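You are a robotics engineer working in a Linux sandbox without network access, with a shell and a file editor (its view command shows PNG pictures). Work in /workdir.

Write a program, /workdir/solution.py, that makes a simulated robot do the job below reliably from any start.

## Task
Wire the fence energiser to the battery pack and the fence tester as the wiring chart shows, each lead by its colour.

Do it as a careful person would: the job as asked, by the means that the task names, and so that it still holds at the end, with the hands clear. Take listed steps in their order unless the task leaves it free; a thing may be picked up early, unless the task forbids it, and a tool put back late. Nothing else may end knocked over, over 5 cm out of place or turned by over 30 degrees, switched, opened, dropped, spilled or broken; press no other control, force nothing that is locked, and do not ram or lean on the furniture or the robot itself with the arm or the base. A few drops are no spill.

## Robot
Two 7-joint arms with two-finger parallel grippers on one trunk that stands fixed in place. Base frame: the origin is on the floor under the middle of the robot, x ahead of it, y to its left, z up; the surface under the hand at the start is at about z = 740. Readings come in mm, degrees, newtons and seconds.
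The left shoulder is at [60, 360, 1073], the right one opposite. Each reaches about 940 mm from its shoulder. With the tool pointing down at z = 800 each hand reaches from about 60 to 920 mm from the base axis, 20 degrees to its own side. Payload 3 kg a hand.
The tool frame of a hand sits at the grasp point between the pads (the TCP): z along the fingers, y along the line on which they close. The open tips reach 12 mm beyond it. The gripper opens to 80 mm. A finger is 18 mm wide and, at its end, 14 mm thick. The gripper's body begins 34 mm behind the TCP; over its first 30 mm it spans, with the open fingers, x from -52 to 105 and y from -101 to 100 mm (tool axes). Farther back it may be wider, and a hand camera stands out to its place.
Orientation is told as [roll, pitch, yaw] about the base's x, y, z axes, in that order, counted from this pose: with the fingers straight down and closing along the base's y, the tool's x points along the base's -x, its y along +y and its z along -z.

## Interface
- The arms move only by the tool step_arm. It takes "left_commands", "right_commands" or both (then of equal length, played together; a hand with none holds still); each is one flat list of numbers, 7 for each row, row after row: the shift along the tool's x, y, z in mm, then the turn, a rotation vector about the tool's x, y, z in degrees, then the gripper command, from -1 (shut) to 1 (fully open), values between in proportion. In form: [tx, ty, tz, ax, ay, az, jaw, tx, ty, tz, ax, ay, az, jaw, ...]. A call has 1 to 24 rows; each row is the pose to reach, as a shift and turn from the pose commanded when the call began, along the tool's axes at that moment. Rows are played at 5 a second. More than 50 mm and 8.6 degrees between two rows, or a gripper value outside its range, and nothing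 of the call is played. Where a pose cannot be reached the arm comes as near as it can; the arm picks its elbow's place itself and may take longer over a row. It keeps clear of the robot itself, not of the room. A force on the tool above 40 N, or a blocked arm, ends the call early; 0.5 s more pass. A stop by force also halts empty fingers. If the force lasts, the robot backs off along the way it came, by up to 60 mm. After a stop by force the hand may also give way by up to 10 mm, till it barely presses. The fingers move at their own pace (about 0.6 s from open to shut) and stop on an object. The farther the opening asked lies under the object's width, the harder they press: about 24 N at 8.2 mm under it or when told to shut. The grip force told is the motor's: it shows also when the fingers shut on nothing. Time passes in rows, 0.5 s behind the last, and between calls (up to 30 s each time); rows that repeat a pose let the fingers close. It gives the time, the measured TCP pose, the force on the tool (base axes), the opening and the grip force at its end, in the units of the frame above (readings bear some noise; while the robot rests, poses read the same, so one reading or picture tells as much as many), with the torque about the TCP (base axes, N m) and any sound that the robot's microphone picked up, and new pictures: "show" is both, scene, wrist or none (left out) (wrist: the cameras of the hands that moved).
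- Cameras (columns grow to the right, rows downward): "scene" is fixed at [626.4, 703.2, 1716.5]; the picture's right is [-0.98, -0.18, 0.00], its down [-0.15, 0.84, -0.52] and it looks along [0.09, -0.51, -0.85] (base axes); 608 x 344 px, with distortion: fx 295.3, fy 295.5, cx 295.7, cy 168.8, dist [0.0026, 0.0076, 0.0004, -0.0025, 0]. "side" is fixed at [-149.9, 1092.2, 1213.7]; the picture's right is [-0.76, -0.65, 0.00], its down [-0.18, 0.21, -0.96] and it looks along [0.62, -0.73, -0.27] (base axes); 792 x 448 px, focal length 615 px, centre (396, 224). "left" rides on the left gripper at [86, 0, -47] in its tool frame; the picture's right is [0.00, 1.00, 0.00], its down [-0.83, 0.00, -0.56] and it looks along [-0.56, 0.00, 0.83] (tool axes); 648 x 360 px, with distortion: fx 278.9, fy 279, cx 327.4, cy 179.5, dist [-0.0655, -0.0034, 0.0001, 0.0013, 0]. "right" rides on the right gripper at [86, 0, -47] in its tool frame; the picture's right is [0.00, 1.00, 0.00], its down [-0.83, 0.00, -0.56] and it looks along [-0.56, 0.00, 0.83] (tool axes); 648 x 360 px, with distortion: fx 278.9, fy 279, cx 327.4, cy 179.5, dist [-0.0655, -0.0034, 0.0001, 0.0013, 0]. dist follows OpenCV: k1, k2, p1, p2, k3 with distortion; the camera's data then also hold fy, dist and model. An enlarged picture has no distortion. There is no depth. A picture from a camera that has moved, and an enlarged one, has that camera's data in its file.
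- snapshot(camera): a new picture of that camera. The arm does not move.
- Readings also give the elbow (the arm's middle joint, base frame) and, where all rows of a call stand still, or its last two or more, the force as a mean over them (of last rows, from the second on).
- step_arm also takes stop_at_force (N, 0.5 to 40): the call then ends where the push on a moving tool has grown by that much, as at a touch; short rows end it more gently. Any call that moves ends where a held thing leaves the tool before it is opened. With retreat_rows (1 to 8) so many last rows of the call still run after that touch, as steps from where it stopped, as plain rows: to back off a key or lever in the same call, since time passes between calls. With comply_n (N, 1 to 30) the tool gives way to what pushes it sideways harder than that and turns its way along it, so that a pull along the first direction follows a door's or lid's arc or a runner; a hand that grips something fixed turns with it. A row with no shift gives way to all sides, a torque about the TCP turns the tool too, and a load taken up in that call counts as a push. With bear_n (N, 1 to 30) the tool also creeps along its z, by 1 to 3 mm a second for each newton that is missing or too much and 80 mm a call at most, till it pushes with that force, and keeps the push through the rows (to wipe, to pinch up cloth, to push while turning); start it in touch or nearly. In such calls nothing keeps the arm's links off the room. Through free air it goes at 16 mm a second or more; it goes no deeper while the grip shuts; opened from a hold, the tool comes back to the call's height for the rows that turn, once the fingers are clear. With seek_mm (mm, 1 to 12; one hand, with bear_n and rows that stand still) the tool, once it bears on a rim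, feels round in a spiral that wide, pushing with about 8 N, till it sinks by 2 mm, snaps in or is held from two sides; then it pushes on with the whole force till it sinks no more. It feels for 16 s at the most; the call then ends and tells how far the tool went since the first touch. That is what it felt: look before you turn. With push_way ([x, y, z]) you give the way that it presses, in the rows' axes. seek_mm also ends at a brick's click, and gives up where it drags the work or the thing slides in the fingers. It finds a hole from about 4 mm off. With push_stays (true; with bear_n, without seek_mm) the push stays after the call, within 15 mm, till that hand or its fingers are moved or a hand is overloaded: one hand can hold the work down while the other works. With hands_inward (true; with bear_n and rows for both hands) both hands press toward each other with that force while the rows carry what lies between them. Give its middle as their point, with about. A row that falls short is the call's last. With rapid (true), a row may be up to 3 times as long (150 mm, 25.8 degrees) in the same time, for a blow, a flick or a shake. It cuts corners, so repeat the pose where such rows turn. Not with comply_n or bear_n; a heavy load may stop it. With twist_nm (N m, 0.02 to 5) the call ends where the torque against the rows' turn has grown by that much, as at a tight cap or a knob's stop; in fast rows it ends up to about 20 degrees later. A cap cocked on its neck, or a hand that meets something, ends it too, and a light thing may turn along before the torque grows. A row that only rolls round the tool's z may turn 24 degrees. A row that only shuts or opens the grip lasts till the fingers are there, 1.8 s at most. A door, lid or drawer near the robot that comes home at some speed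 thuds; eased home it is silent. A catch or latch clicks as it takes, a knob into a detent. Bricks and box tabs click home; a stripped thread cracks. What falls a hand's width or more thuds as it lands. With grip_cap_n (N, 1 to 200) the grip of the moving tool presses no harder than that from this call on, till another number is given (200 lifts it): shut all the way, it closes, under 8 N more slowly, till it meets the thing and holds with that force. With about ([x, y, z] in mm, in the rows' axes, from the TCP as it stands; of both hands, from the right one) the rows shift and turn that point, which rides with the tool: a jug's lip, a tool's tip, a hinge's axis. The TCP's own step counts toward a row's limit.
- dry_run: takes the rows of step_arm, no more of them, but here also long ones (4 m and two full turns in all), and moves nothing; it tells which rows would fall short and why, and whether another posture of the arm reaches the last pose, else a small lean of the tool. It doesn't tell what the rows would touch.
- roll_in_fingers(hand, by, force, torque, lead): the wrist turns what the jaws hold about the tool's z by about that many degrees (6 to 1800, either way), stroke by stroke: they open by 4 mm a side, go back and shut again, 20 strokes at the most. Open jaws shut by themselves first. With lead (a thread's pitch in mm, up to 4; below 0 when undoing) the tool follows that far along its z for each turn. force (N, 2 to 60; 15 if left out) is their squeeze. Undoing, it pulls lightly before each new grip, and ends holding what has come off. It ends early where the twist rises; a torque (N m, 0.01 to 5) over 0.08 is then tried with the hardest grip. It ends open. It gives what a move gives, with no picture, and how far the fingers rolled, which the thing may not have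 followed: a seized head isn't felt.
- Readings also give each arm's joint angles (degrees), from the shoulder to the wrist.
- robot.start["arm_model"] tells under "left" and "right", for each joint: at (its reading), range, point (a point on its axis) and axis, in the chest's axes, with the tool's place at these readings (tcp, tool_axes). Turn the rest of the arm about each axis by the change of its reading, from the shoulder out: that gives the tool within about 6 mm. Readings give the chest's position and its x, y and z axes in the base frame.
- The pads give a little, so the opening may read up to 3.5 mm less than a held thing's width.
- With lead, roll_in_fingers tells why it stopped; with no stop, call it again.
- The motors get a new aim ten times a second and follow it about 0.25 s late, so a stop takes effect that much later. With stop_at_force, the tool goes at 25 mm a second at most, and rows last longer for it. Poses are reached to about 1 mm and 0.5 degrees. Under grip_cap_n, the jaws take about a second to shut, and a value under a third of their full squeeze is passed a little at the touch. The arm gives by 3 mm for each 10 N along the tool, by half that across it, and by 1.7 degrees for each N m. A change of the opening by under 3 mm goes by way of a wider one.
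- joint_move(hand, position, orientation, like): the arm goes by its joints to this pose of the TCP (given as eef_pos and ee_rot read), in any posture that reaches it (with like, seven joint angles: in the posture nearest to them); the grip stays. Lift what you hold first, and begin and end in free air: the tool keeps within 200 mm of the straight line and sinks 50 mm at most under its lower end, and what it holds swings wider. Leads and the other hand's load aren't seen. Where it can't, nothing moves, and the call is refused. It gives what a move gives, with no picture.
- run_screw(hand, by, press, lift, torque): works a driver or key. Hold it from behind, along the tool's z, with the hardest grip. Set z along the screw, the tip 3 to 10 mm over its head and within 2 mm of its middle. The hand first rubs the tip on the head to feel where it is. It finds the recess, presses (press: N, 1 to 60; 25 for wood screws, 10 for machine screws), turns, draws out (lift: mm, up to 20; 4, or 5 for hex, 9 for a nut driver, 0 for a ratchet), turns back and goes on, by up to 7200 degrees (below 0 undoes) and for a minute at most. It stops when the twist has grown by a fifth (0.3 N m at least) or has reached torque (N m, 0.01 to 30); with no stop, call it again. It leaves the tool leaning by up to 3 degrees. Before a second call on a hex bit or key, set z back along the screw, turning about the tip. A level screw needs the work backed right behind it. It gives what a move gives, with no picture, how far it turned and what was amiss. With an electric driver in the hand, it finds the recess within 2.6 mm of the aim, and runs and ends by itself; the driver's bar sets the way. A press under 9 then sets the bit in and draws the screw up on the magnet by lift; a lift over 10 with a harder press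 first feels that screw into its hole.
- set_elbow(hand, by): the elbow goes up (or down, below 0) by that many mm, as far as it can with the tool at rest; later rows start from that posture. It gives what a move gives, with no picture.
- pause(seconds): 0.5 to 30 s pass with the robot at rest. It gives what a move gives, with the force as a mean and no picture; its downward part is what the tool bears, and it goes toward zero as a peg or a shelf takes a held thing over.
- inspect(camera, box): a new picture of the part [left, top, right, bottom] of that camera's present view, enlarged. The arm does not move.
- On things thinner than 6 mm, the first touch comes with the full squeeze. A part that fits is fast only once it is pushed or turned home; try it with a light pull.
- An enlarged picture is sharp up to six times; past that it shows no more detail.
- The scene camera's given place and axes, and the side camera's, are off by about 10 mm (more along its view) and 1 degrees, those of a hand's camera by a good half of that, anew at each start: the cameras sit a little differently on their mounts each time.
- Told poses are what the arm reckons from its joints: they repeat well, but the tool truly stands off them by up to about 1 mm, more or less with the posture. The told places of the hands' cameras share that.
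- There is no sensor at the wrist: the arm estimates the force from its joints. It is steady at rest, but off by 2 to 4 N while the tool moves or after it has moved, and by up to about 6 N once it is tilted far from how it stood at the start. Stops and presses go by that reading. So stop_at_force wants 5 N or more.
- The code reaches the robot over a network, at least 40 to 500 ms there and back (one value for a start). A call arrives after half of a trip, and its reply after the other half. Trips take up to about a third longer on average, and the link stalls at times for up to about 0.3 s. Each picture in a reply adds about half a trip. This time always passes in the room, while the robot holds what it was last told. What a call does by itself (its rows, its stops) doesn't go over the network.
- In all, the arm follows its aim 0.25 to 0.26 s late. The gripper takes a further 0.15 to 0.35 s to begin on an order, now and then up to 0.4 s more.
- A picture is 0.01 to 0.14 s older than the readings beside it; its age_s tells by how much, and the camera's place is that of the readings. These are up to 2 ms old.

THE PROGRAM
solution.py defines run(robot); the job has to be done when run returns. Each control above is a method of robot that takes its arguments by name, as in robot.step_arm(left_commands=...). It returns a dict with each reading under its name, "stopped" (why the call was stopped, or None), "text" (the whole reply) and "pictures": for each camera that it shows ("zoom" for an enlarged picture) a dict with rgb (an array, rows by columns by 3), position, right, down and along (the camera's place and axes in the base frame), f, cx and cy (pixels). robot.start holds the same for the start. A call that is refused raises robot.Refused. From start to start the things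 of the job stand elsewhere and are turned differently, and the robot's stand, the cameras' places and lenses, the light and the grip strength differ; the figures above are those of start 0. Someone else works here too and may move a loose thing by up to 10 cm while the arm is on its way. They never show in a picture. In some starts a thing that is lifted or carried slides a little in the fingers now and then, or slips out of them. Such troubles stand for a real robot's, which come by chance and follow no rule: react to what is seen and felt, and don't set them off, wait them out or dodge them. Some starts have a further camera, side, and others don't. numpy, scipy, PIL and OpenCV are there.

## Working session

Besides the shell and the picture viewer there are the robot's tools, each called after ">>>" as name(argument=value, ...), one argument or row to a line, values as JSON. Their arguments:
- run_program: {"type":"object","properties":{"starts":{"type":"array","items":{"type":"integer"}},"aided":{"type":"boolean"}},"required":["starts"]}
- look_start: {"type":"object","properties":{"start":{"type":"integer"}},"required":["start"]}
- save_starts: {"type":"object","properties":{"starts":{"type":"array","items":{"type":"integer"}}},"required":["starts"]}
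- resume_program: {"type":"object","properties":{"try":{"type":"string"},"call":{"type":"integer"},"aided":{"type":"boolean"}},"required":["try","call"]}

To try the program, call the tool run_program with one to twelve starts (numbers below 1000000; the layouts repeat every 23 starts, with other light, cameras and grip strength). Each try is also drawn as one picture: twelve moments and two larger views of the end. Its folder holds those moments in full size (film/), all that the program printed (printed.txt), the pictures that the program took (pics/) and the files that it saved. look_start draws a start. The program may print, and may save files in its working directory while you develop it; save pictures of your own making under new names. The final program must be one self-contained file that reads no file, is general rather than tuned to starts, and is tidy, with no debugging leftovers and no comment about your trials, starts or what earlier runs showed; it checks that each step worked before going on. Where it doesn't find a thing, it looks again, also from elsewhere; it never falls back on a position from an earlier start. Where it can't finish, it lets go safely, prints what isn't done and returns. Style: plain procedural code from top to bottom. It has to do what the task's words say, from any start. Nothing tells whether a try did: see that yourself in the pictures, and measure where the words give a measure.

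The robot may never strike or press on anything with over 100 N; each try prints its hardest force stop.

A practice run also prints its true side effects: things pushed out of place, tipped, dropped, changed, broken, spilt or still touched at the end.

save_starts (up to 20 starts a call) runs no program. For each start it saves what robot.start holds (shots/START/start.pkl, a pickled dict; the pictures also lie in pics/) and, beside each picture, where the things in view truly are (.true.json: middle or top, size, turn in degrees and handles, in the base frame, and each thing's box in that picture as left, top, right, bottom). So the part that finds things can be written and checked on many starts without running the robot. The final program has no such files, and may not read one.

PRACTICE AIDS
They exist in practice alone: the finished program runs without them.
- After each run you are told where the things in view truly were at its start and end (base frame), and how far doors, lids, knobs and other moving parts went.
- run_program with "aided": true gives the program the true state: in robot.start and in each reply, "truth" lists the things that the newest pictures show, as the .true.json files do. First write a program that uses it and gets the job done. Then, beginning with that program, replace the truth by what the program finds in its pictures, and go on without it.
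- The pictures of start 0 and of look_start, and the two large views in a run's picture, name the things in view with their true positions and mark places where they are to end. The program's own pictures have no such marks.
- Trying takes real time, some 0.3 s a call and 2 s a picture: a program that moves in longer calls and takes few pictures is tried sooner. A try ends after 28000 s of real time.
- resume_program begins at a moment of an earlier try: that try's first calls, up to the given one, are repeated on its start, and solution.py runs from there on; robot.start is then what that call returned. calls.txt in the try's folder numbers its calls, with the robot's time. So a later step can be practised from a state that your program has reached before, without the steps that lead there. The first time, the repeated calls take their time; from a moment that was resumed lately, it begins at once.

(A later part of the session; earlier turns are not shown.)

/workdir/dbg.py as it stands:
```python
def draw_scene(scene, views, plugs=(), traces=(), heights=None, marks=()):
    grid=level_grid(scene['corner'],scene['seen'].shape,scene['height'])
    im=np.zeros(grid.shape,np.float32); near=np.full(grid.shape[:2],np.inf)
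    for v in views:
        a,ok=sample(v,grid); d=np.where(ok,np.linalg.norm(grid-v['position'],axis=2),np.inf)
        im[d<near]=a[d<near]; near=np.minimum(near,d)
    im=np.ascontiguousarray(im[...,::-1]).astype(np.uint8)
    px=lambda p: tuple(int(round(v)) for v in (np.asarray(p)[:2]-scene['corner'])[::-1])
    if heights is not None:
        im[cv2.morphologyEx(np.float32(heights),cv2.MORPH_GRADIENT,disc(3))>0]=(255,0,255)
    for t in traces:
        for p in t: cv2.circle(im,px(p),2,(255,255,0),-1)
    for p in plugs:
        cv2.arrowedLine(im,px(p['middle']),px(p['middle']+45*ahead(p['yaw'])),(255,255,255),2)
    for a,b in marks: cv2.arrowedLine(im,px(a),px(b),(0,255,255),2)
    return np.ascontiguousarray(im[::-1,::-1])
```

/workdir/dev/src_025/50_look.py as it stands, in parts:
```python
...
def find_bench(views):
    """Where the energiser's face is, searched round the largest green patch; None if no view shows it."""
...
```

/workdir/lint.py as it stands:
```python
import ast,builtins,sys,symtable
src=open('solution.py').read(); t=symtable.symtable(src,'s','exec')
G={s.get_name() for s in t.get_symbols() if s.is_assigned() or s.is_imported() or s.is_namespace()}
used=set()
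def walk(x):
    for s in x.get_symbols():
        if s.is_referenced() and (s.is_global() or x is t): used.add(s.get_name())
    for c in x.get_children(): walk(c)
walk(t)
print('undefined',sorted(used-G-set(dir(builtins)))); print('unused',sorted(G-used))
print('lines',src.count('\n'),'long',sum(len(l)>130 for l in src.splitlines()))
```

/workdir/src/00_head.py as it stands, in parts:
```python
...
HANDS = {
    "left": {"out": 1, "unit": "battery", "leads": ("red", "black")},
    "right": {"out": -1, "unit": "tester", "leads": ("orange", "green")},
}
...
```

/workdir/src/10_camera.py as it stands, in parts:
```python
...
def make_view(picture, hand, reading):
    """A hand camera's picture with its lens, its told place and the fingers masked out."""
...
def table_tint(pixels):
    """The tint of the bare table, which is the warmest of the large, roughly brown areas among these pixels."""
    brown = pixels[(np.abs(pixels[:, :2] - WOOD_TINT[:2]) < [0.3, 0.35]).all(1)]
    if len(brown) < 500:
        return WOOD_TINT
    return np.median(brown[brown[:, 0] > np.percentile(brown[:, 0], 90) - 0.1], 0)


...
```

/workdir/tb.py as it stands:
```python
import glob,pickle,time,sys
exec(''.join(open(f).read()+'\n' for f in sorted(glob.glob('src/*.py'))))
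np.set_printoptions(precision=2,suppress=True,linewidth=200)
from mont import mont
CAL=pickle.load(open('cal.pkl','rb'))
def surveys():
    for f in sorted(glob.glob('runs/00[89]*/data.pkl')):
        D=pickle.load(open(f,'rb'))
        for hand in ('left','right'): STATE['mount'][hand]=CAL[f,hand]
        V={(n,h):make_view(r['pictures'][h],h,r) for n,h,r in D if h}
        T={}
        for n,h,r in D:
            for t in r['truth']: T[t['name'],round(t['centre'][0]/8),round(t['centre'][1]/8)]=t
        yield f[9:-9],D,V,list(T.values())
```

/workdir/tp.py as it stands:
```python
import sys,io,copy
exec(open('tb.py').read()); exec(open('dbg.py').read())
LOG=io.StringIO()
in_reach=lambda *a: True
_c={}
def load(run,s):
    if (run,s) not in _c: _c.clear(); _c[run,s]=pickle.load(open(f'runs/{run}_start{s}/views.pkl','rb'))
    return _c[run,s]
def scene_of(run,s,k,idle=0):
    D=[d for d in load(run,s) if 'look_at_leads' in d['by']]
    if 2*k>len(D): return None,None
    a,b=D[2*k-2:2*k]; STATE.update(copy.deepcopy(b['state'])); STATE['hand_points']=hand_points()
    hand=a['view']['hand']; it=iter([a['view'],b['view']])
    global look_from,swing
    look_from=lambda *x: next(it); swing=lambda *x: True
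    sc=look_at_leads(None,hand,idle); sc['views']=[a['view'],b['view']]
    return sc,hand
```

```bash
cd /workdir && cat > t39.py <<'EOF'
exec(open('tp.py').read())
import glob
R=[]
for d in sorted(glob.glob('shots/1???')):
    st=pickle.load(open(d+'/start.pkl','rb')); s=int(d[6:])
    V=[make_view(st['pictures'][h],h,st) for h in HANDS]
    b=find_bench(V)
    if b is None or abs(b[0]-740)>25: print('bench',s,s%23,b)
    for v in V:
        red, green, blue = cv2.split(np.log(cv2.GaussianBlur(v["rgb"].astype(np.float32), (0, 0), 0.7) + 8))
        im=np.dstack([red - green, green - blue, green]); g=v['rgb'][...,1].astype(np.float32)
        noise=np.median(np.abs(g-cv2.blur(g,(3,3)))); 
        e=lambda sg: np.percentile(np.hypot(*np.gradient(cv2.GaussianBlur(g,(0,0),sg))),99.5)
        R.append((s,v['hand'],*table_tint(im[v['open']>0]),noise,e(0.4)/e(2),v['lens'][0,0]))
for j,n in enumerate('rg gb light noise sharp f'.split()):
    S=sorted(R,key=lambda r:r[2+j]); print(n,[f'{r[0]}({r[0]%23}){r[1][0]}:{r[2+j]:.2f}' for r in S[:4]+S[-4:]])
EOF
python t39.py
```

```text
rg ['1026(14)r:-0.00', '1085(4)r:0.04', '1013(1)r:0.06', '1102(21)r:0.08', '1101(20)r:0.24', '1101(20)l:0.24', '1056(21)l:0.26', '1043(8)r:0.34']
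gb ['1087(6)r:0.24', '1102(21)r:0.24', '1026(14)r:0.24', '1091(10)r:0.27', '1071(13)l:0.45', '1056(21)l:0.45', '1021(9)r:0.46', '1043(8)r:0.55']
light ['1063(5)l:4.34', '1001(12)l:4.35', '1106(2)l:4.37', '1083(2)l:4.37', '1086(5)r:4.96', '1071(13)r:5.00', '1099(18)r:5.01', '1032(20)r:5.09']
noise ['1007(18)r:0.56', '1013(1)l:0.56', '1048(13)r:0.56', '1054(19)r:0.56', '1095(14)l:1.56', '1101(20)l:1.56', '1102(21)l:1.56', '1112(8)l:1.56']
sharp ['1108(4)l:1.59', '1077(19)l:1.63', '1106(2)l:1.63', '1045(10)l:1.64', '1079(21)r:2.26', '1066(8)r:2.27', '1013(1)r:2.28', '1099(18)r:2.30']
f ['1000(11)l:278.90', '1000(11)r:278.90', '1001(12)l:278.90', '1001(12)r:278.90', '1118(14)l:278.90', '1118(14)r:278.90', '1119(15)l:278.90', '1119(15)r:278.90']
```

```bash
cd /workdir && ls && ls src && wc -l src/*.py && cat build.py && python build.py final && python lint.py && wc -l solution.py
```

```text
build.py
cal.pkl
dbg.py
dbg_run.py
dev
drop.py
e1.py
e10.py
e11.py
e12.py
e13.py
e14.py
e15.py
e16.py
e17.py
e18.py
e19.py
e2.py
e3.py
e4.py
e5.py
e6.py
e7.py
e8.py
e9.py
ed.py
exp1.py
exp2.py
exp3.py
exp4.py
fp.py
holes.py
lint.py
maps.py
mk_exp.py
mkres.py
mont.py
odd.sh
pics
pinch.py
res.py
runs
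second.py
seq.py
seq2.py
shots
sides.py
solution.py
src
start0
summ.py
t1.py
t10.py
t11.py
t12.py
t13.py
t14.py
t15.py
t16.py
t17.py
t18.py
t19.py
t2.py
t20.py
t21.py
t22.py
t23.py
t24.py
t25.py
t26.py
t27.py
t28.py
t29.py
t3.py
t30.py
t31.py
t32.py
t33.py
t34.py
t35.py
t36.py
t37.py
t38.py
t39.py
t4.py
t5.py
t6.py
t7.py
t8.py
t9.py
t_cal.py
tb.py
tp.py
v
vw.py
00_head.py
10_camera.py
20_units.py
30_leads.py
40_motion.py
50_look.py
60_plan.py
70_act.py
   98 src/00_head.py
  153 src/10_camera.py
   72 src/20_units.py
  151 src/30_leads.py
  113 src/40_motion.py
  108 src/50_look.py
  238 src/60_plan.py
  284 src/70_act.py
 1217 total
import glob,sys,re
s='\n\n\n'.join(open(f).read().strip('\n') for f in sorted(glob.glob('src/*.py')))+'\n'
if 'final' in sys.argv: s=''.join(l for l in s.splitlines(True) if '# DEBUG' not in l)
if 'final' not in sys.argv: s+='\n\n'+open('dbg.py').read()+open('dbg_run.py').read()
for f in sys.argv[1:]:
    if f.endswith('.py'): s+='\n'+open(f).read()
open('solution.py','w').write(s); compile(s,'solution.py','exec')
undefined []
unused ['run']
lines 1220 long 0
1220 solution.py
```

```bash
cd /workdir && cp solution.py dev/final_033.py && sed -n 1,480p solution.py
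```

```text
"""Wires the fence energiser to the battery pack and the fence tester.

Each hand works on the two leads of its own side, guided by its own camera. All
lengths are in mm, all angles in degrees, all places in the robot's base frame.
"""
import itertools
import math

import cv2
import numpy as np
from scipy.ndimage import maximum_filter1d
from scipy.optimize import least_squares
from scipy.spatial.transform import Rotation

# The wiring chart: for each lead, its socket on the energiser and its socket on the other unit.
WIRING = {
    "red": (("energiser", "PLUS"), ("battery", "PLUS")),
    "black": (("energiser", "MINUS"), ("battery", "MINUS")),
    "orange": (("energiser", "FENCE"), ("tester", "FENCE")),
    "green": (("energiser", "EARTH"), ("tester", "EARTH")),
}
# Tints are (log red/green, log green/blue, log green), each against the bare table.
UNITS = {
    "battery": {"width": 120, "panel": 110, "height": 110, "tint": (-0.16, -0.33, -0.55),
                "sockets": {"PLUS": 26, "MINUS": -26}},
    "energiser": {"width": 210, "panel": 196, "height": 120, "tint": (-0.7, 0.14, -0.5),
                  "sockets": {"PLUS": 75, "MINUS": 26, "EARTH": -26, "FENCE": -75}},
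    "tester": {"width": 120, "panel": 110, "height": 110, "tint": (0.1, 1.3, -0.2),
               "sockets": {"FENCE": 26, "EARTH": -26}},
}
BATTEN_DEPTHS, BATTEN_HEIGHT = (100, 165), 45  # depths are counted back from a unit's face
HANDLE_DEPTHS, HANDLE_HEIGHT = (35, 65), 145
LEAD_TINTS = {"red": (0.8, -0.22, -0.6), "black": (-0.13, -0.29, -0.6),
              "orange": (0.44, 0.4, -0.13), "green": (-0.85, 0.24, 0.0)}
PANEL_TINT = (-0.07, -0.16, -1.2)
LETTERING_TINT = (-0.1, -0.2, -0.65)
RING_TINT = (-0.15, -0.25, 0.15)
WOOD_TINT = (0.18, 0.4, 4.7)
TINT_WEIGHTS = np.float32([1, 1, 0.5])

# Of each hand's two leads, the one with the inner socket on the energiser is named last.
HANDS = {
    "left": {"out": 1, "unit": "battery", "leads": ("red", "black")},
    "right": {"out": -1, "unit": "tester", "leads": ("orange", "green")},
}
TABLE_Z = 740.0
SOCKET_Z = TABLE_Z + 40
PLUG_Z = TABLE_Z + 6.5
CARRY_Z = TABLE_Z + 76
TRAVEL_Z = TABLE_Z + 180
LANE_GAP = 65  # plugs are carried this far in front of the units
LANE_TILT = 30
CABLE_LENGTH = 380
# After each look that leads to nothing the hand looks from elsewhere, goes nearer to obstacles and takes poorer moves.
LOOK_SHIFTS = [(0, 0), (-20, -90), (-40, 70), (0, -180)]
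MARGINS = [8, 5, 3, 3]
SHIFT_COSTS = [220, 260, 320, 600]
MOST_LOOKS = 22
MAP_SHAPE = (600, 800)
PLUG_SCORE = 0.6
UNIT_SCORE = 0.55
PIN_SCORE = 0.55
HIDDEN_BURIAL = 0.6  # a plug that is not seen probably lies under the other lead
RING_MARGIN = 4.3  # so much of a socket's ring shows round a plug that is home
SEATED_GAP = 2.1

GRIP_BACK = 7  # from the barrel's middle back to the TCP
GRIP_RISE = 9.4  # from the plug's axis up to the TCP
HOME_GAP = 15 + GRIP_BACK  # from the TCP to the face when the plug is home
PIN_IN = 10.5  # a plug less short of home than this has its pin in the hole
JAW_WIDE, JAW_AJAR, JAW_PINCH = 80, 24, 1
BARREL_WIDTHS, LEAD_WIDTHS = (9.5, 14), (JAW_PINCH + 0.6, 36)
PINCH_SKEWS, PINCH_TILTS = (0, 15, -15, 30, -30), (0, -15, 15, 30, 43)
LOW_LIFT, HIGH_LIFT = 16, 58  # a pinched lead is raised so far, to pass over what lies or over what hangs
GRIP_SKEWS, GRIP_TILTS = (0, -12, 12, -24, 24, -34), (35, 43)
PROBE_PITCH, PROBE_COUNT = 1.8, 23
FAST, STEADY, SLOW = 45, 22, 12  # mm a row
ELBOW_OUT = [-50, 30, 50, 120, -70, 45, -100]
# The hand as blocks in the tool's axes: the body, its rear block, the camera and the wrist.
HAND_BLOCKS = [((-22, 22), (-101, 101), (-100, -34)), ((-52, -22), (-16, 16), (-81, -45)),
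               ((75, 108), (-13, 13), (-85, -50)), ((-45, 45), (-93, 93), (-130, -100)),
               ((-50, 50), (-50, 50), (-220, -130))]

UP = np.array([0.0, 0.0, 1.0])
FLIP = np.diag([1.0, -1.0, -1.0])
TOOL_DOWN = np.diag([-1.0, 1.0, -1.0])
STATE = {"mount": {"left": np.zeros(6), "right": np.zeros(6)}, "units": {}}


def ahead(yaw):
    """The level unit vector of a heading."""
    return np.array([math.cos(math.radians(yaw)), math.sin(math.radians(yaw)), 0.0])


def told_pose(reading, hand):
    turn = Rotation.from_euler("xyz", reading[hand + "_ee_rot"], degrees=True).as_matrix()
    return np.array(reading[hand + "_eef_pos"], float), turn @ TOOL_DOWN


# ---------------------------------------------------------------- pictures

def make_view(picture, hand, reading):
    """A hand camera's picture with its lens, its told place and the fingers masked out."""
    across, down = picture["f"], picture.get("fy", picture["f"])
    view = {
        "hand": hand,
        "rgb": np.ascontiguousarray(picture["rgb"], np.uint8),
        "lens": np.array([[across, 0, picture["cx"] - 0.5], [0, down, picture["cy"] - 0.5], [0, 0, 1]]),
        "dist": np.array(picture.get("dist", np.zeros(5)), float),
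        "position": np.array(picture["position"], float),
        "axes": np.column_stack([picture["right"], picture["down"], picture["along"]]),
        "tool": told_pose(reading, hand),
    }
    view["open"] = np.ones(view["rgb"].shape[:2], np.uint8)
    tcp, axes = view["tool"]
    gap = reading[hand + "_width"] / 2
    for side in (-1, 1):
        outline = [(-2, 15), (17, 15), (30, -22), (-2, -22), (30, -34), (-2, -34)]
        corners = np.array([[x, side * (gap + y), z] for x in (-12, 12) for y, z in outline])
        pixels = project(view, tcp + corners @ axes.T)
        cv2.fillConvexPoly(view["open"], cv2.convexHull(pixels[pixels[:, 1] > 0].astype(np.int32)), 0)
    return view


def camera_frame(view):
    """Place and axes of the camera, corrected for how it sits on its mount."""
    mount = STATE["mount"][view["hand"]]
    turn = Rotation.from_rotvec(mount[3:], degrees=True).as_matrix()
    return view["position"] + view["axes"] @ mount[:3], view["axes"] @ turn


def project(view, points):
    """Pixels of base-frame points; far outside the picture for what the lens cannot show."""
    origin, axes = camera_frame(view)
    local = (np.asarray(points, float) - origin) @ axes
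    depth = np.maximum(local[..., 2], 1e-3)
    x, y = local[..., 0] / depth, local[..., 1] / depth
    k1, k2, p1, p2, k3 = view["dist"]
    r2 = np.minimum(x * x + y * y, 3.0)
    radial = 1 + r2 * (k1 + r2 * (k2 + r2 * k3))
    u = x * radial + 2 * p1 * x * y + p2 * (r2 + 2 * x * x)
    v = y * radial + p1 * (r2 + 2 * y * y) + 2 * p2 * x * y
    lens = view["lens"]
    pixels = np.stack([lens[0, 0] * u + lens[0, 2], lens[1, 1] * v + lens[1, 2]], -1)
    return np.where((r2 < 3.0)[..., None], pixels, -1000.0)


def on_level(view, pixels, height):
    """Where the rays through these pixels meet the level plane at that height."""
    origin, axes = camera_frame(view)
    stop = (cv2.TERM_CRITERIA_COUNT, 20, 0)
    pixels = np.asarray(pixels, float).reshape(-1, 1, 2)
    flat = cv2.undistortPointsIter(pixels, view["lens"], view["dist"], None, None, stop)
    rays = np.column_stack([flat.reshape(-1, 2), np.ones(len(flat))]) @ axes.T
    return origin + rays * ((height - origin[2]) / rays[:, 2:])


def sample(view, points, image=None):
    """The picture's values at a grid of base-frame points, and which of them it shows."""
    pixels = project(view, points).astype(np.float32)
    image = view["rgb"] if image is None else image
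    values = cv2.remap(image.astype(np.float32), pixels, None, cv2.INTER_LINEAR, borderMode=cv2.BORDER_REPLICATE)
    return values, cv2.remap(view["open"], pixels, None, cv2.INTER_NEAREST) > 0


def level_grid(corner, shape, height, pitch=1.0):
    """Points of a level map whose rows run along x and whose columns run along y."""
    rows, columns = np.indices(shape)
    return np.stack([corner[0] + rows * pitch, corner[1] + columns * pitch, np.full(shape, float(height))], -1)


def disc(diameter):
    return cv2.getStructuringElement(cv2.MORPH_ELLIPSE, (diameter, diameter))


def grain_matches(views, corner, reach):
    """Pixel pairs at which two views show the same patch of the table's grain."""
    grid = level_grid(corner, (MAP_SHAPE[0] // 2, MAP_SHAPE[1] // 2), TABLE_Z, 2.0)
    maps = []
    for view in views:
        grey = cv2.GaussianBlur(np.log(view["rgb"].mean(2, dtype=np.float32) + 8), (0, 0), 1.0)
        flat, seen = sample(view, grid, grey)
        bare = cv2.erode((seen & looks_bare(sample(view, grid, tints(view))[0])).astype(np.float32), disc(5))
        mean = cv2.GaussianBlur(flat * bare, (0, 0), 5) / (cv2.GaussianBlur(bare, (0, 0), 5) + 1e-6)
        maps.append((np.clip(flat - mean, -0.15, 0.15) * bare, cv2.blur(bare, (25, 25)) > 0.6))
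    matches = []
    edge = 12 + reach
    for a, b in itertools.combinations(range(len(views)), 2):
        pairs = []
        for row, column in itertools.product(*(range(edge, size - edge, 10) for size in grid.shape[:2])):
            if not (maps[a][1][row, column] and maps[b][1][row, column]):
                continue
            patch = maps[a][0][row - 12:row + 13, column - 12:column + 13]
            window = maps[b][0][row - edge:row + edge + 1, column - edge:column + edge + 1]
            score = cv2.matchTemplate(window, patch, cv2.TM_CCOEFF_NORMED)
            i, j = np.unravel_index(score.argmax(), score.shape)
            if score[i, j] > 0.6 and 0 < i < 2 * reach and 0 < j < 2 * reach:
                peak = np.array([i + peak_offset(score[i - 1:i + 2, j]), j + peak_offset(score[i, j - 1:j + 2])])
                pairs.append([grid[row, column], grid[row, column] + 2.0 * np.append(peak - reach, 0)])
        if pairs:
            pairs = np.array(pairs)
            matches.append((views[a], project(views[a], pairs[:, 0]), views[b], project(views[b], pairs[:, 1])))
    return matches


def peak_offset(three):
    """Where the parabola through three samples peaks, from the middle one."""
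    return (three[0] - three[2]) / (2 * min(three[0] - 2 * three[1] + three[2], -1e-9))


def best_fit(fits):
    """The fit with the highest score, which is its first item."""
    return max(fits, key=lambda fit: fit[0])


def calibrate(hand, views, corner):
    """Finds how the camera sits on its mount: the table's grain must agree in all views."""
    def misfit(mount):
        STATE["mount"][hand] = mount
        gaps = np.vstack([on_level(a, at_a, TABLE_Z) - on_level(b, at_b, TABLE_Z) for a, at_a, b, at_b in matches])
        return np.concatenate([gaps[:, :2].ravel(), mount[:3] / 12, mount[3:] / 1.2])

    for reach in (16, 3):
        matches = grain_matches(views, corner, reach)
        for scale in (4.0, 0.7):
            fit = least_squares(misfit, STATE["mount"][hand], loss="cauchy", f_scale=scale)
            STATE["mount"][hand] = fit.x
    return np.sum(np.abs(fit.fun) < 1.0) > 80


def table_tint(pixels):
    """The tint of the bare table, which is the warmest of the large, roughly brown areas among these pixels."""
    brown = pixels[(np.abs(pixels[:, :2] - WOOD_TINT[:2]) < [0.3, 0.35]).all(1)]
    if len(brown) < 500:
        return WOOD_TINT
    return np.median(brown[brown[:, 0] > np.percentile(brown[:, 0], 90) - 0.1], 0)


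def tints(view):
    """The tint of every pixel against that of the bare table, which takes out exposure and colour cast."""
    if "tints" not in view:
        red, green, blue = cv2.split(np.log(cv2.GaussianBlur(view["rgb"].astype(np.float32), (0, 0), 0.7) + 8))
        image = np.dstack([red - green, green - blue, green])
        view["tints"] = image - np.float32(table_tint(image[view["open"] > 0]))
    return view["tints"]


def looks_bare(image):
    """Where an image of tints shows a bare table top."""
    redness, yellowness, light = cv2.split(cv2.GaussianBlur(image[..., :3], (0, 0), 1.0))
    return (np.abs(redness) < 0.13) & (np.abs(yellowness) < 0.2) & (light > -0.75)


# ---------------------------------------------------------------- the three units

def face_template(name, pitch):
    """How a unit's face looks from 6 to 86 mm above the table, columns running along y."""
    unit = UNITS[name]
    rows, columns = np.indices((80, unit["width"] - 6))
    up, across = rows + 6.5, columns - columns.mean()
    image = np.full(rows.shape + (3,), unit["tint"], np.float32)
    image[(np.abs(across) < unit["panel"] / 2) & (up > 20) & (up < 76)] = PANEL_TINT
    for offset in unit["sockets"].values():
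        radius = np.hypot(across - offset, up - 39.5)
        image[(radius > 2.5) & (radius < 9.5)] = RING_TINT
        image[(np.abs(across - offset) < 21) & (up > 60) & (up < 70)] = LETTERING_TINT
    image = cv2.GaussianBlur(image, (0, 0), 1.0)
    return cv2.resize(image, None, fx=1 / pitch, fy=1 / pitch, interpolation=cv2.INTER_AREA)


def match_face(view, template, pitch, middle, yaw, reach):
    """Slides a face's template along one upright plane: the best score and the face's middle there."""
    rows, columns = np.indices((template.shape[0], template.shape[1] + 2 * reach))
    across = (columns - columns.mean()) * pitch
    points = middle + across[..., None] * ahead(yaw + 90) + (6 + (rows[..., None] + 0.5) * pitch) * UP
    image, seen = sample(view, points, tints(view))
    image[~seen] = LETTERING_TINT
    image[..., 0] = np.minimum(image[..., 0], 0.15)
    score = cv2.matchTemplate(image, template, cv2.TM_CCOEFF_NORMED)[0]
    best = 1 + score[1:-1].argmax()
    left = (best - reach + np.clip(peak_offset(score[best - 1:best + 2]), -1, 1)) * pitch
    return score[best], middle + left * ahead(yaw + 90), yaw


def find_unit(view, name, near, yaw=0.0):
    """The foot of a unit's face and its heading, searched up to 12 cm round a place."""
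    coarse, fine = face_template(name, 4), face_template(name, 1)
    rough = best_fit(match_face(view, coarse, 4, near + [shift, 0, 0], yaw + turn, 32)
                     for shift in range(-120, 121, 3) for turn in range(-24, 25, 3))
    score, middle, yaw = best_fit(match_face(view, fine, 1, *start, 6) for start in (rough[1:], (near, yaw)))
    for step in (1.5, 0.8, 0.4):
        score, middle, yaw = best_fit(match_face(view, fine, 1, middle + shift * ahead(yaw), yaw + turn, 6)
                                      for shift, turn in itertools.product(step * np.arange(-2, 3), repeat=2))
    return {"middle": middle, "yaw": yaw, "score": score}


def unit_corners(name, depth=(0, 100), grown=0):
    """The four corners on the table of a unit's body, or of a slice of it behind its face."""
    unit = STATE["units"][name]
    half = UNITS[name]["width"] / 2 + grown
    outline = [(depth[0] - grown, -half), (depth[0] - grown, half), (depth[1] + grown, half), (depth[1] + grown, -half)]
    return unit["middle"] + np.array(outline) @ [ahead(unit["yaw"]), ahead(unit["yaw"] + 90)]


def socket_pose(socket):
    """The mouth of a socket, and the heading along which a plug goes in."""
    name, label = socket
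    unit = STATE["units"][name]
    foot = unit["middle"] + UNITS[name]["sockets"][label] * ahead(unit["yaw"] + 90)
    return foot + (SOCKET_Z - TABLE_Z) * UP, unit["yaw"]


def seating_gap(view, socket):
    """How far a plug stands out from home, told by how much of the socket's pale ring shows behind its barrel."""
    mouth, yaw = socket_pose(socket)
    sight = mouth - camera_frame(view)[0]
    slide = sight / (sight @ ahead(yaw)) - ahead(yaw)
    way = slide / np.linalg.norm(slide)
    along, across = np.mgrid[-13:12:0.25, -2:2.1:0.5]
    image, _ = sample(view, mouth + along[..., None] * way + across[..., None] * np.cross(way, ahead(yaw)))
    pale = image.min(2).mean(1)
    shown = 0.25 * np.sum(pale > (pale[:36].max() + pale.min()) / 2)
    return (shown - RING_MARGIN) / np.linalg.norm(slide)


# ---------------------------------------------------------------- leads and obstacles

def level_map(views, corner, shape, height):
    """The views merged into one map of 1 mm cells: where each lead lies, and where the table is bare."""
    grid = level_grid(corner, shape, height)
    merged = np.zeros(shape + (3,), np.float32)
    nearest = np.full(shape, np.inf)
    bare = np.zeros(shape, bool)
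    for view in views:
        origin = camera_frame(view)[0]
        hidden = np.zeros(shape, np.uint8)
        for name in STATE["units"]:
            foot = unit_corners(name)
            stretch = (origin[2] - height) / max(origin[2] - TABLE_Z - UNITS[name]["height"], 10)
            outline = np.concatenate([foot, origin + stretch * (foot - origin)])[:, :2] - corner[:2]
            cv2.fillConvexPoly(hidden, cv2.convexHull(np.int32(outline[:, ::-1])), 1)
        image, seen = sample(view, grid, tints(view))
        seen &= hidden == 0
        distance = np.where(seen, np.linalg.norm(grid - origin, axis=2), np.inf)
        merged[distance < nearest] = image[distance < nearest]
        nearest = np.minimum(nearest, distance)
        bare |= seen & looks_bare(image)
    seen = np.isfinite(nearest)
    merged[..., 2] -= cv2.medianBlur(np.clip(128 + 50 * merged[..., 2], 0, 255).astype(np.uint8), 51) / 50 - 128 / 50
    red_light = merged[..., 0] + merged[..., 2]
    merged *= TINT_WEIGHTS
    leads = {}
    for colour, tint in LEAD_TINTS.items():
        tint = np.float32(tint) * TINT_WEIGHTS
        share = merged @ tint / (tint @ tint)
        astray = np.linalg.norm(merged - share[..., None] * tint, axis=2) / np.linalg.norm(tint)
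        leads[colour] = np.clip((share - 0.5 * astray - 0.2) / 0.4, 0, 1) * seen
    return {"corner": np.array(corner[:2], float), "height": height, "leads": leads,
            "seen": seen, "bare": bare, "dark": seen & (merged[..., 2] < -0.15), "red_light": red_light}


def look_up(scene, layer, points):
    """A map layer's values under base-frame points."""
    cells = np.clip(np.rint(np.asarray(points)[..., :2] - scene["corner"]).astype(int), 0, np.array(layer.shape) - 1)
    return layer[cells[..., 0], cells[..., 1]]


def strip(scene, layer, point, yaw, along, across):
    """A map layer's values on a 1 mm raster laid at a point, rows along the heading and columns to its left."""
    offsets = np.moveaxis(np.mgrid[along[0]:along[1] + 1, across[0]:across[1] + 1], 0, -1)
    cells = (point + offsets @ [ahead(yaw), ahead(yaw + 90)])[..., :2] - scene["corner"]
    return cv2.remap(np.asarray(layer, np.float32), np.float32(cells[..., ::-1]), None, cv2.INTER_LINEAR)


def plug_template():
    """Weights for a plug seen from above, rows running toward its pin, the barrel's middle in the centre."""
    along, across = np.mgrid[-40:41, -12:13]
    half_width = np.where(along >= -15, 6.5, np.interp(along, [-27, -15], [2.3, 4.7]))
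    body = (along <= 15) & (np.abs(across) <= half_width)
    around = ~body & (along > -27) & (along < 28) & (np.abs(across) <= half_width + 4)
    return np.float32(body / body.sum() - around / around.sum()) / 2


def match_plug(evidence, template, cell, yaw):
    """The best score of a plug with this heading near a cell, and its middle."""
    axes = np.column_stack([ahead(yaw)[:2], ahead(yaw + 90)[:2]])
    cells = cell + np.moveaxis(np.mgrid[-56:57, -17:18], 0, -1) @ axes.T
    patch = cv2.remap(evidence, np.float32(cells[..., ::-1]), None, cv2.INTER_LINEAR)
    score = cv2.matchTemplate(patch, template, cv2.TM_CCORR)
    i, j = np.add(np.unravel_index(score[1:-1, 1:-1].argmax(), score[1:-1, 1:-1].shape), 1)
    shift = [i - 16, j - 5] + np.clip([peak_offset(score[i - 1:i + 2, j]), peak_offset(score[i, j - 1:j + 2])], -1, 1)
    return score[i, j], cell + axes @ shift, yaw


def find_plugs(scene, colour, least_score):
    """The plugs of a lead that lie at the map's height, the best match first."""
    own = scene["leads"][colour]
    others = np.max([mask for name, mask in scene["leads"].items() if name != colour], 0)
    evidence = np.float32((own - (1 - own) * (1 - others)) * scene["seen"])
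    template = plug_template()
    thick = cv2.filter2D(np.float32(own), -1, disc(13) / disc(13).sum())
    thick *= scene.get("on_table", True) & ~scene["bare"]
    plugs = []
    for _ in range(10):
        cell = np.array(np.unravel_index(thick.argmax(), thick.shape))
        if thick.max() < 0.6:
            break
        cv2.circle(thick, cell[::-1].tolist(), 24, 0, -1)
        score, cell, yaw = best_fit(match_plug(evidence, template, cell, yaw) for yaw in range(-180, 180, 8))
        score, cell, yaw = best_fit(match_plug(evidence, template, cell, yaw + turn) for turn in range(-7, 8))
        middle = np.append(scene["corner"] + cell, scene["height"])
        if score > least_score and all(np.linalg.norm(middle - plug["middle"]) > 12 for plug in plugs):
            plugs.append({"middle": middle, "yaw": float(yaw), "score": score})
    return sorted(plugs, key=lambda plug: -plug["score"])


def trace_cable(scene, colour, plug):
    """Points 10 mm apart along a plug's cable, also under other leads, as far as it can be followed."""
    covered = 0.15 * np.max(list(scene["leads"].values()), 0)
    mask = cv2.GaussianBlur(np.float32(np.maximum(scene["leads"][colour], covered)), (0, 0), 1.5)
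    point, yaw = plug["middle"] - 27 * ahead(plug["yaw"]), plug["yaw"] + 180
    points = [point]
    for _ in range(CABLE_LENGTH // 10):
        turns = np.arange(-45, 46, 3)
        rays = point + np.arange(3, 17)[:, None, None] * np.array([ahead(yaw + turn) for turn in turns])
        support = look_up(scene, mask, rays).mean(0) * np.cos(np.radians(turns)) ** 0.5
        if support.max() < 0.08:
            break
        yaw += turns[support.argmax()]
        section = point + 10 * ahead(yaw) + np.arange(-3, 4)[:, None] * ahead(yaw + 90)
        point = np.average(section, 0, look_up(scene, mask, section) ** 2 + 0.02)
        points.append(point)
    return np.array(points)


def table_edge(view, corner):
    """How far ahead the table's front edge is: where the bare wood begins."""
    image, seen = sample(view, level_grid(corner, (200, MAP_SHAPE[1]), TABLE_Z), tints(view))
    warmth = np.clip(image[..., 0] + image[..., 1], -0.2, 0.1)
    return corner[0] + 3 + np.argmax(((warmth[6:] - warmth[:-6]) * (seen[6:] & seen[:-6])).sum(1))


def side_edge(scene, out):
    """How far out to the side the table top ends: at the dark gap to the next one, or else beyond the map."""
    rows = np.arange(10, 350) + int(STATE["edge"] - scene["corner"][0])
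    dark = cv2.dilate(np.uint8(scene["dark"]), disc(5)).take(rows, 0, mode="clip").mean(0)
    return out * (scene["corner"][1] + dark.argmax()) if dark.max() > 0.72 else math.inf


def cells_of(scene, points):
    """A map's (column, row) pairs under base-frame points, to draw with."""
    return np.int32(points[:, 1::-1] - scene["corner"][::-1])


def mark_obstacles(scene, margin):
    """Adds to a map the heights to keep above and the places where a loose plug can lie.

    The obstacles are the units, the plugs in them, and whatever is neither table nor lead.
    """
    edge = int(STATE["edge"] - scene["corner"][0])
    strange = cv2.morphologyEx(np.uint8(scene["seen"] & ~scene["bare"]), cv2.MORPH_OPEN, disc(35))
    strange[:edge + 10] = 0
    solids, plugs = 90 * cv2.dilate(strange, disc(21)), np.zeros_like(strange)
    for name in STATE["units"]:
        cv2.fillConvexPoly(solids, cells_of(scene, unit_corners(name, BATTEN_DEPTHS)), BATTEN_HEIGHT)
        cv2.fillConvexPoly(solids, cells_of(scene, unit_corners(name)), UNITS[name]["height"])
    cv2.fillConvexPoly(solids, cells_of(scene, unit_corners("battery", HANDLE_DEPTHS)), HANDLE_HEIGHT)
    for mouth, yaw in map(socket_pose, STATE["plugged"]):
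        outline = mouth + np.array([(0, -10), (0, 10), (-43, 10), (-43, -10)]) @ [ahead(yaw), ahead(yaw + 90)]
        cv2.fillConvexPoly(plugs, cells_of(scene, outline), SOCKET_Z + 7.5 - TABLE_Z)
    scene["on_table"] = cv2.erode(cv2.dilate(solids, disc(41)), disc(55)) == 0
    scene["on_table"][:max(edge - 10, 0)] = False
    solids = cv2.dilate(solids, disc(2 * margin + 1))
    scene["heights"] = TABLE_Z + np.maximum(plugs, (solids + margin) * (solids > 0)) - 1


# ---------------------------------------------------------------- motion
# A pose is [x, y, z, yaw, tilt, roll]. At yaw 0 the hand's camera is on the far side; tilt leans the wrist back.

def pose_at(position, yaw, tilt):
```

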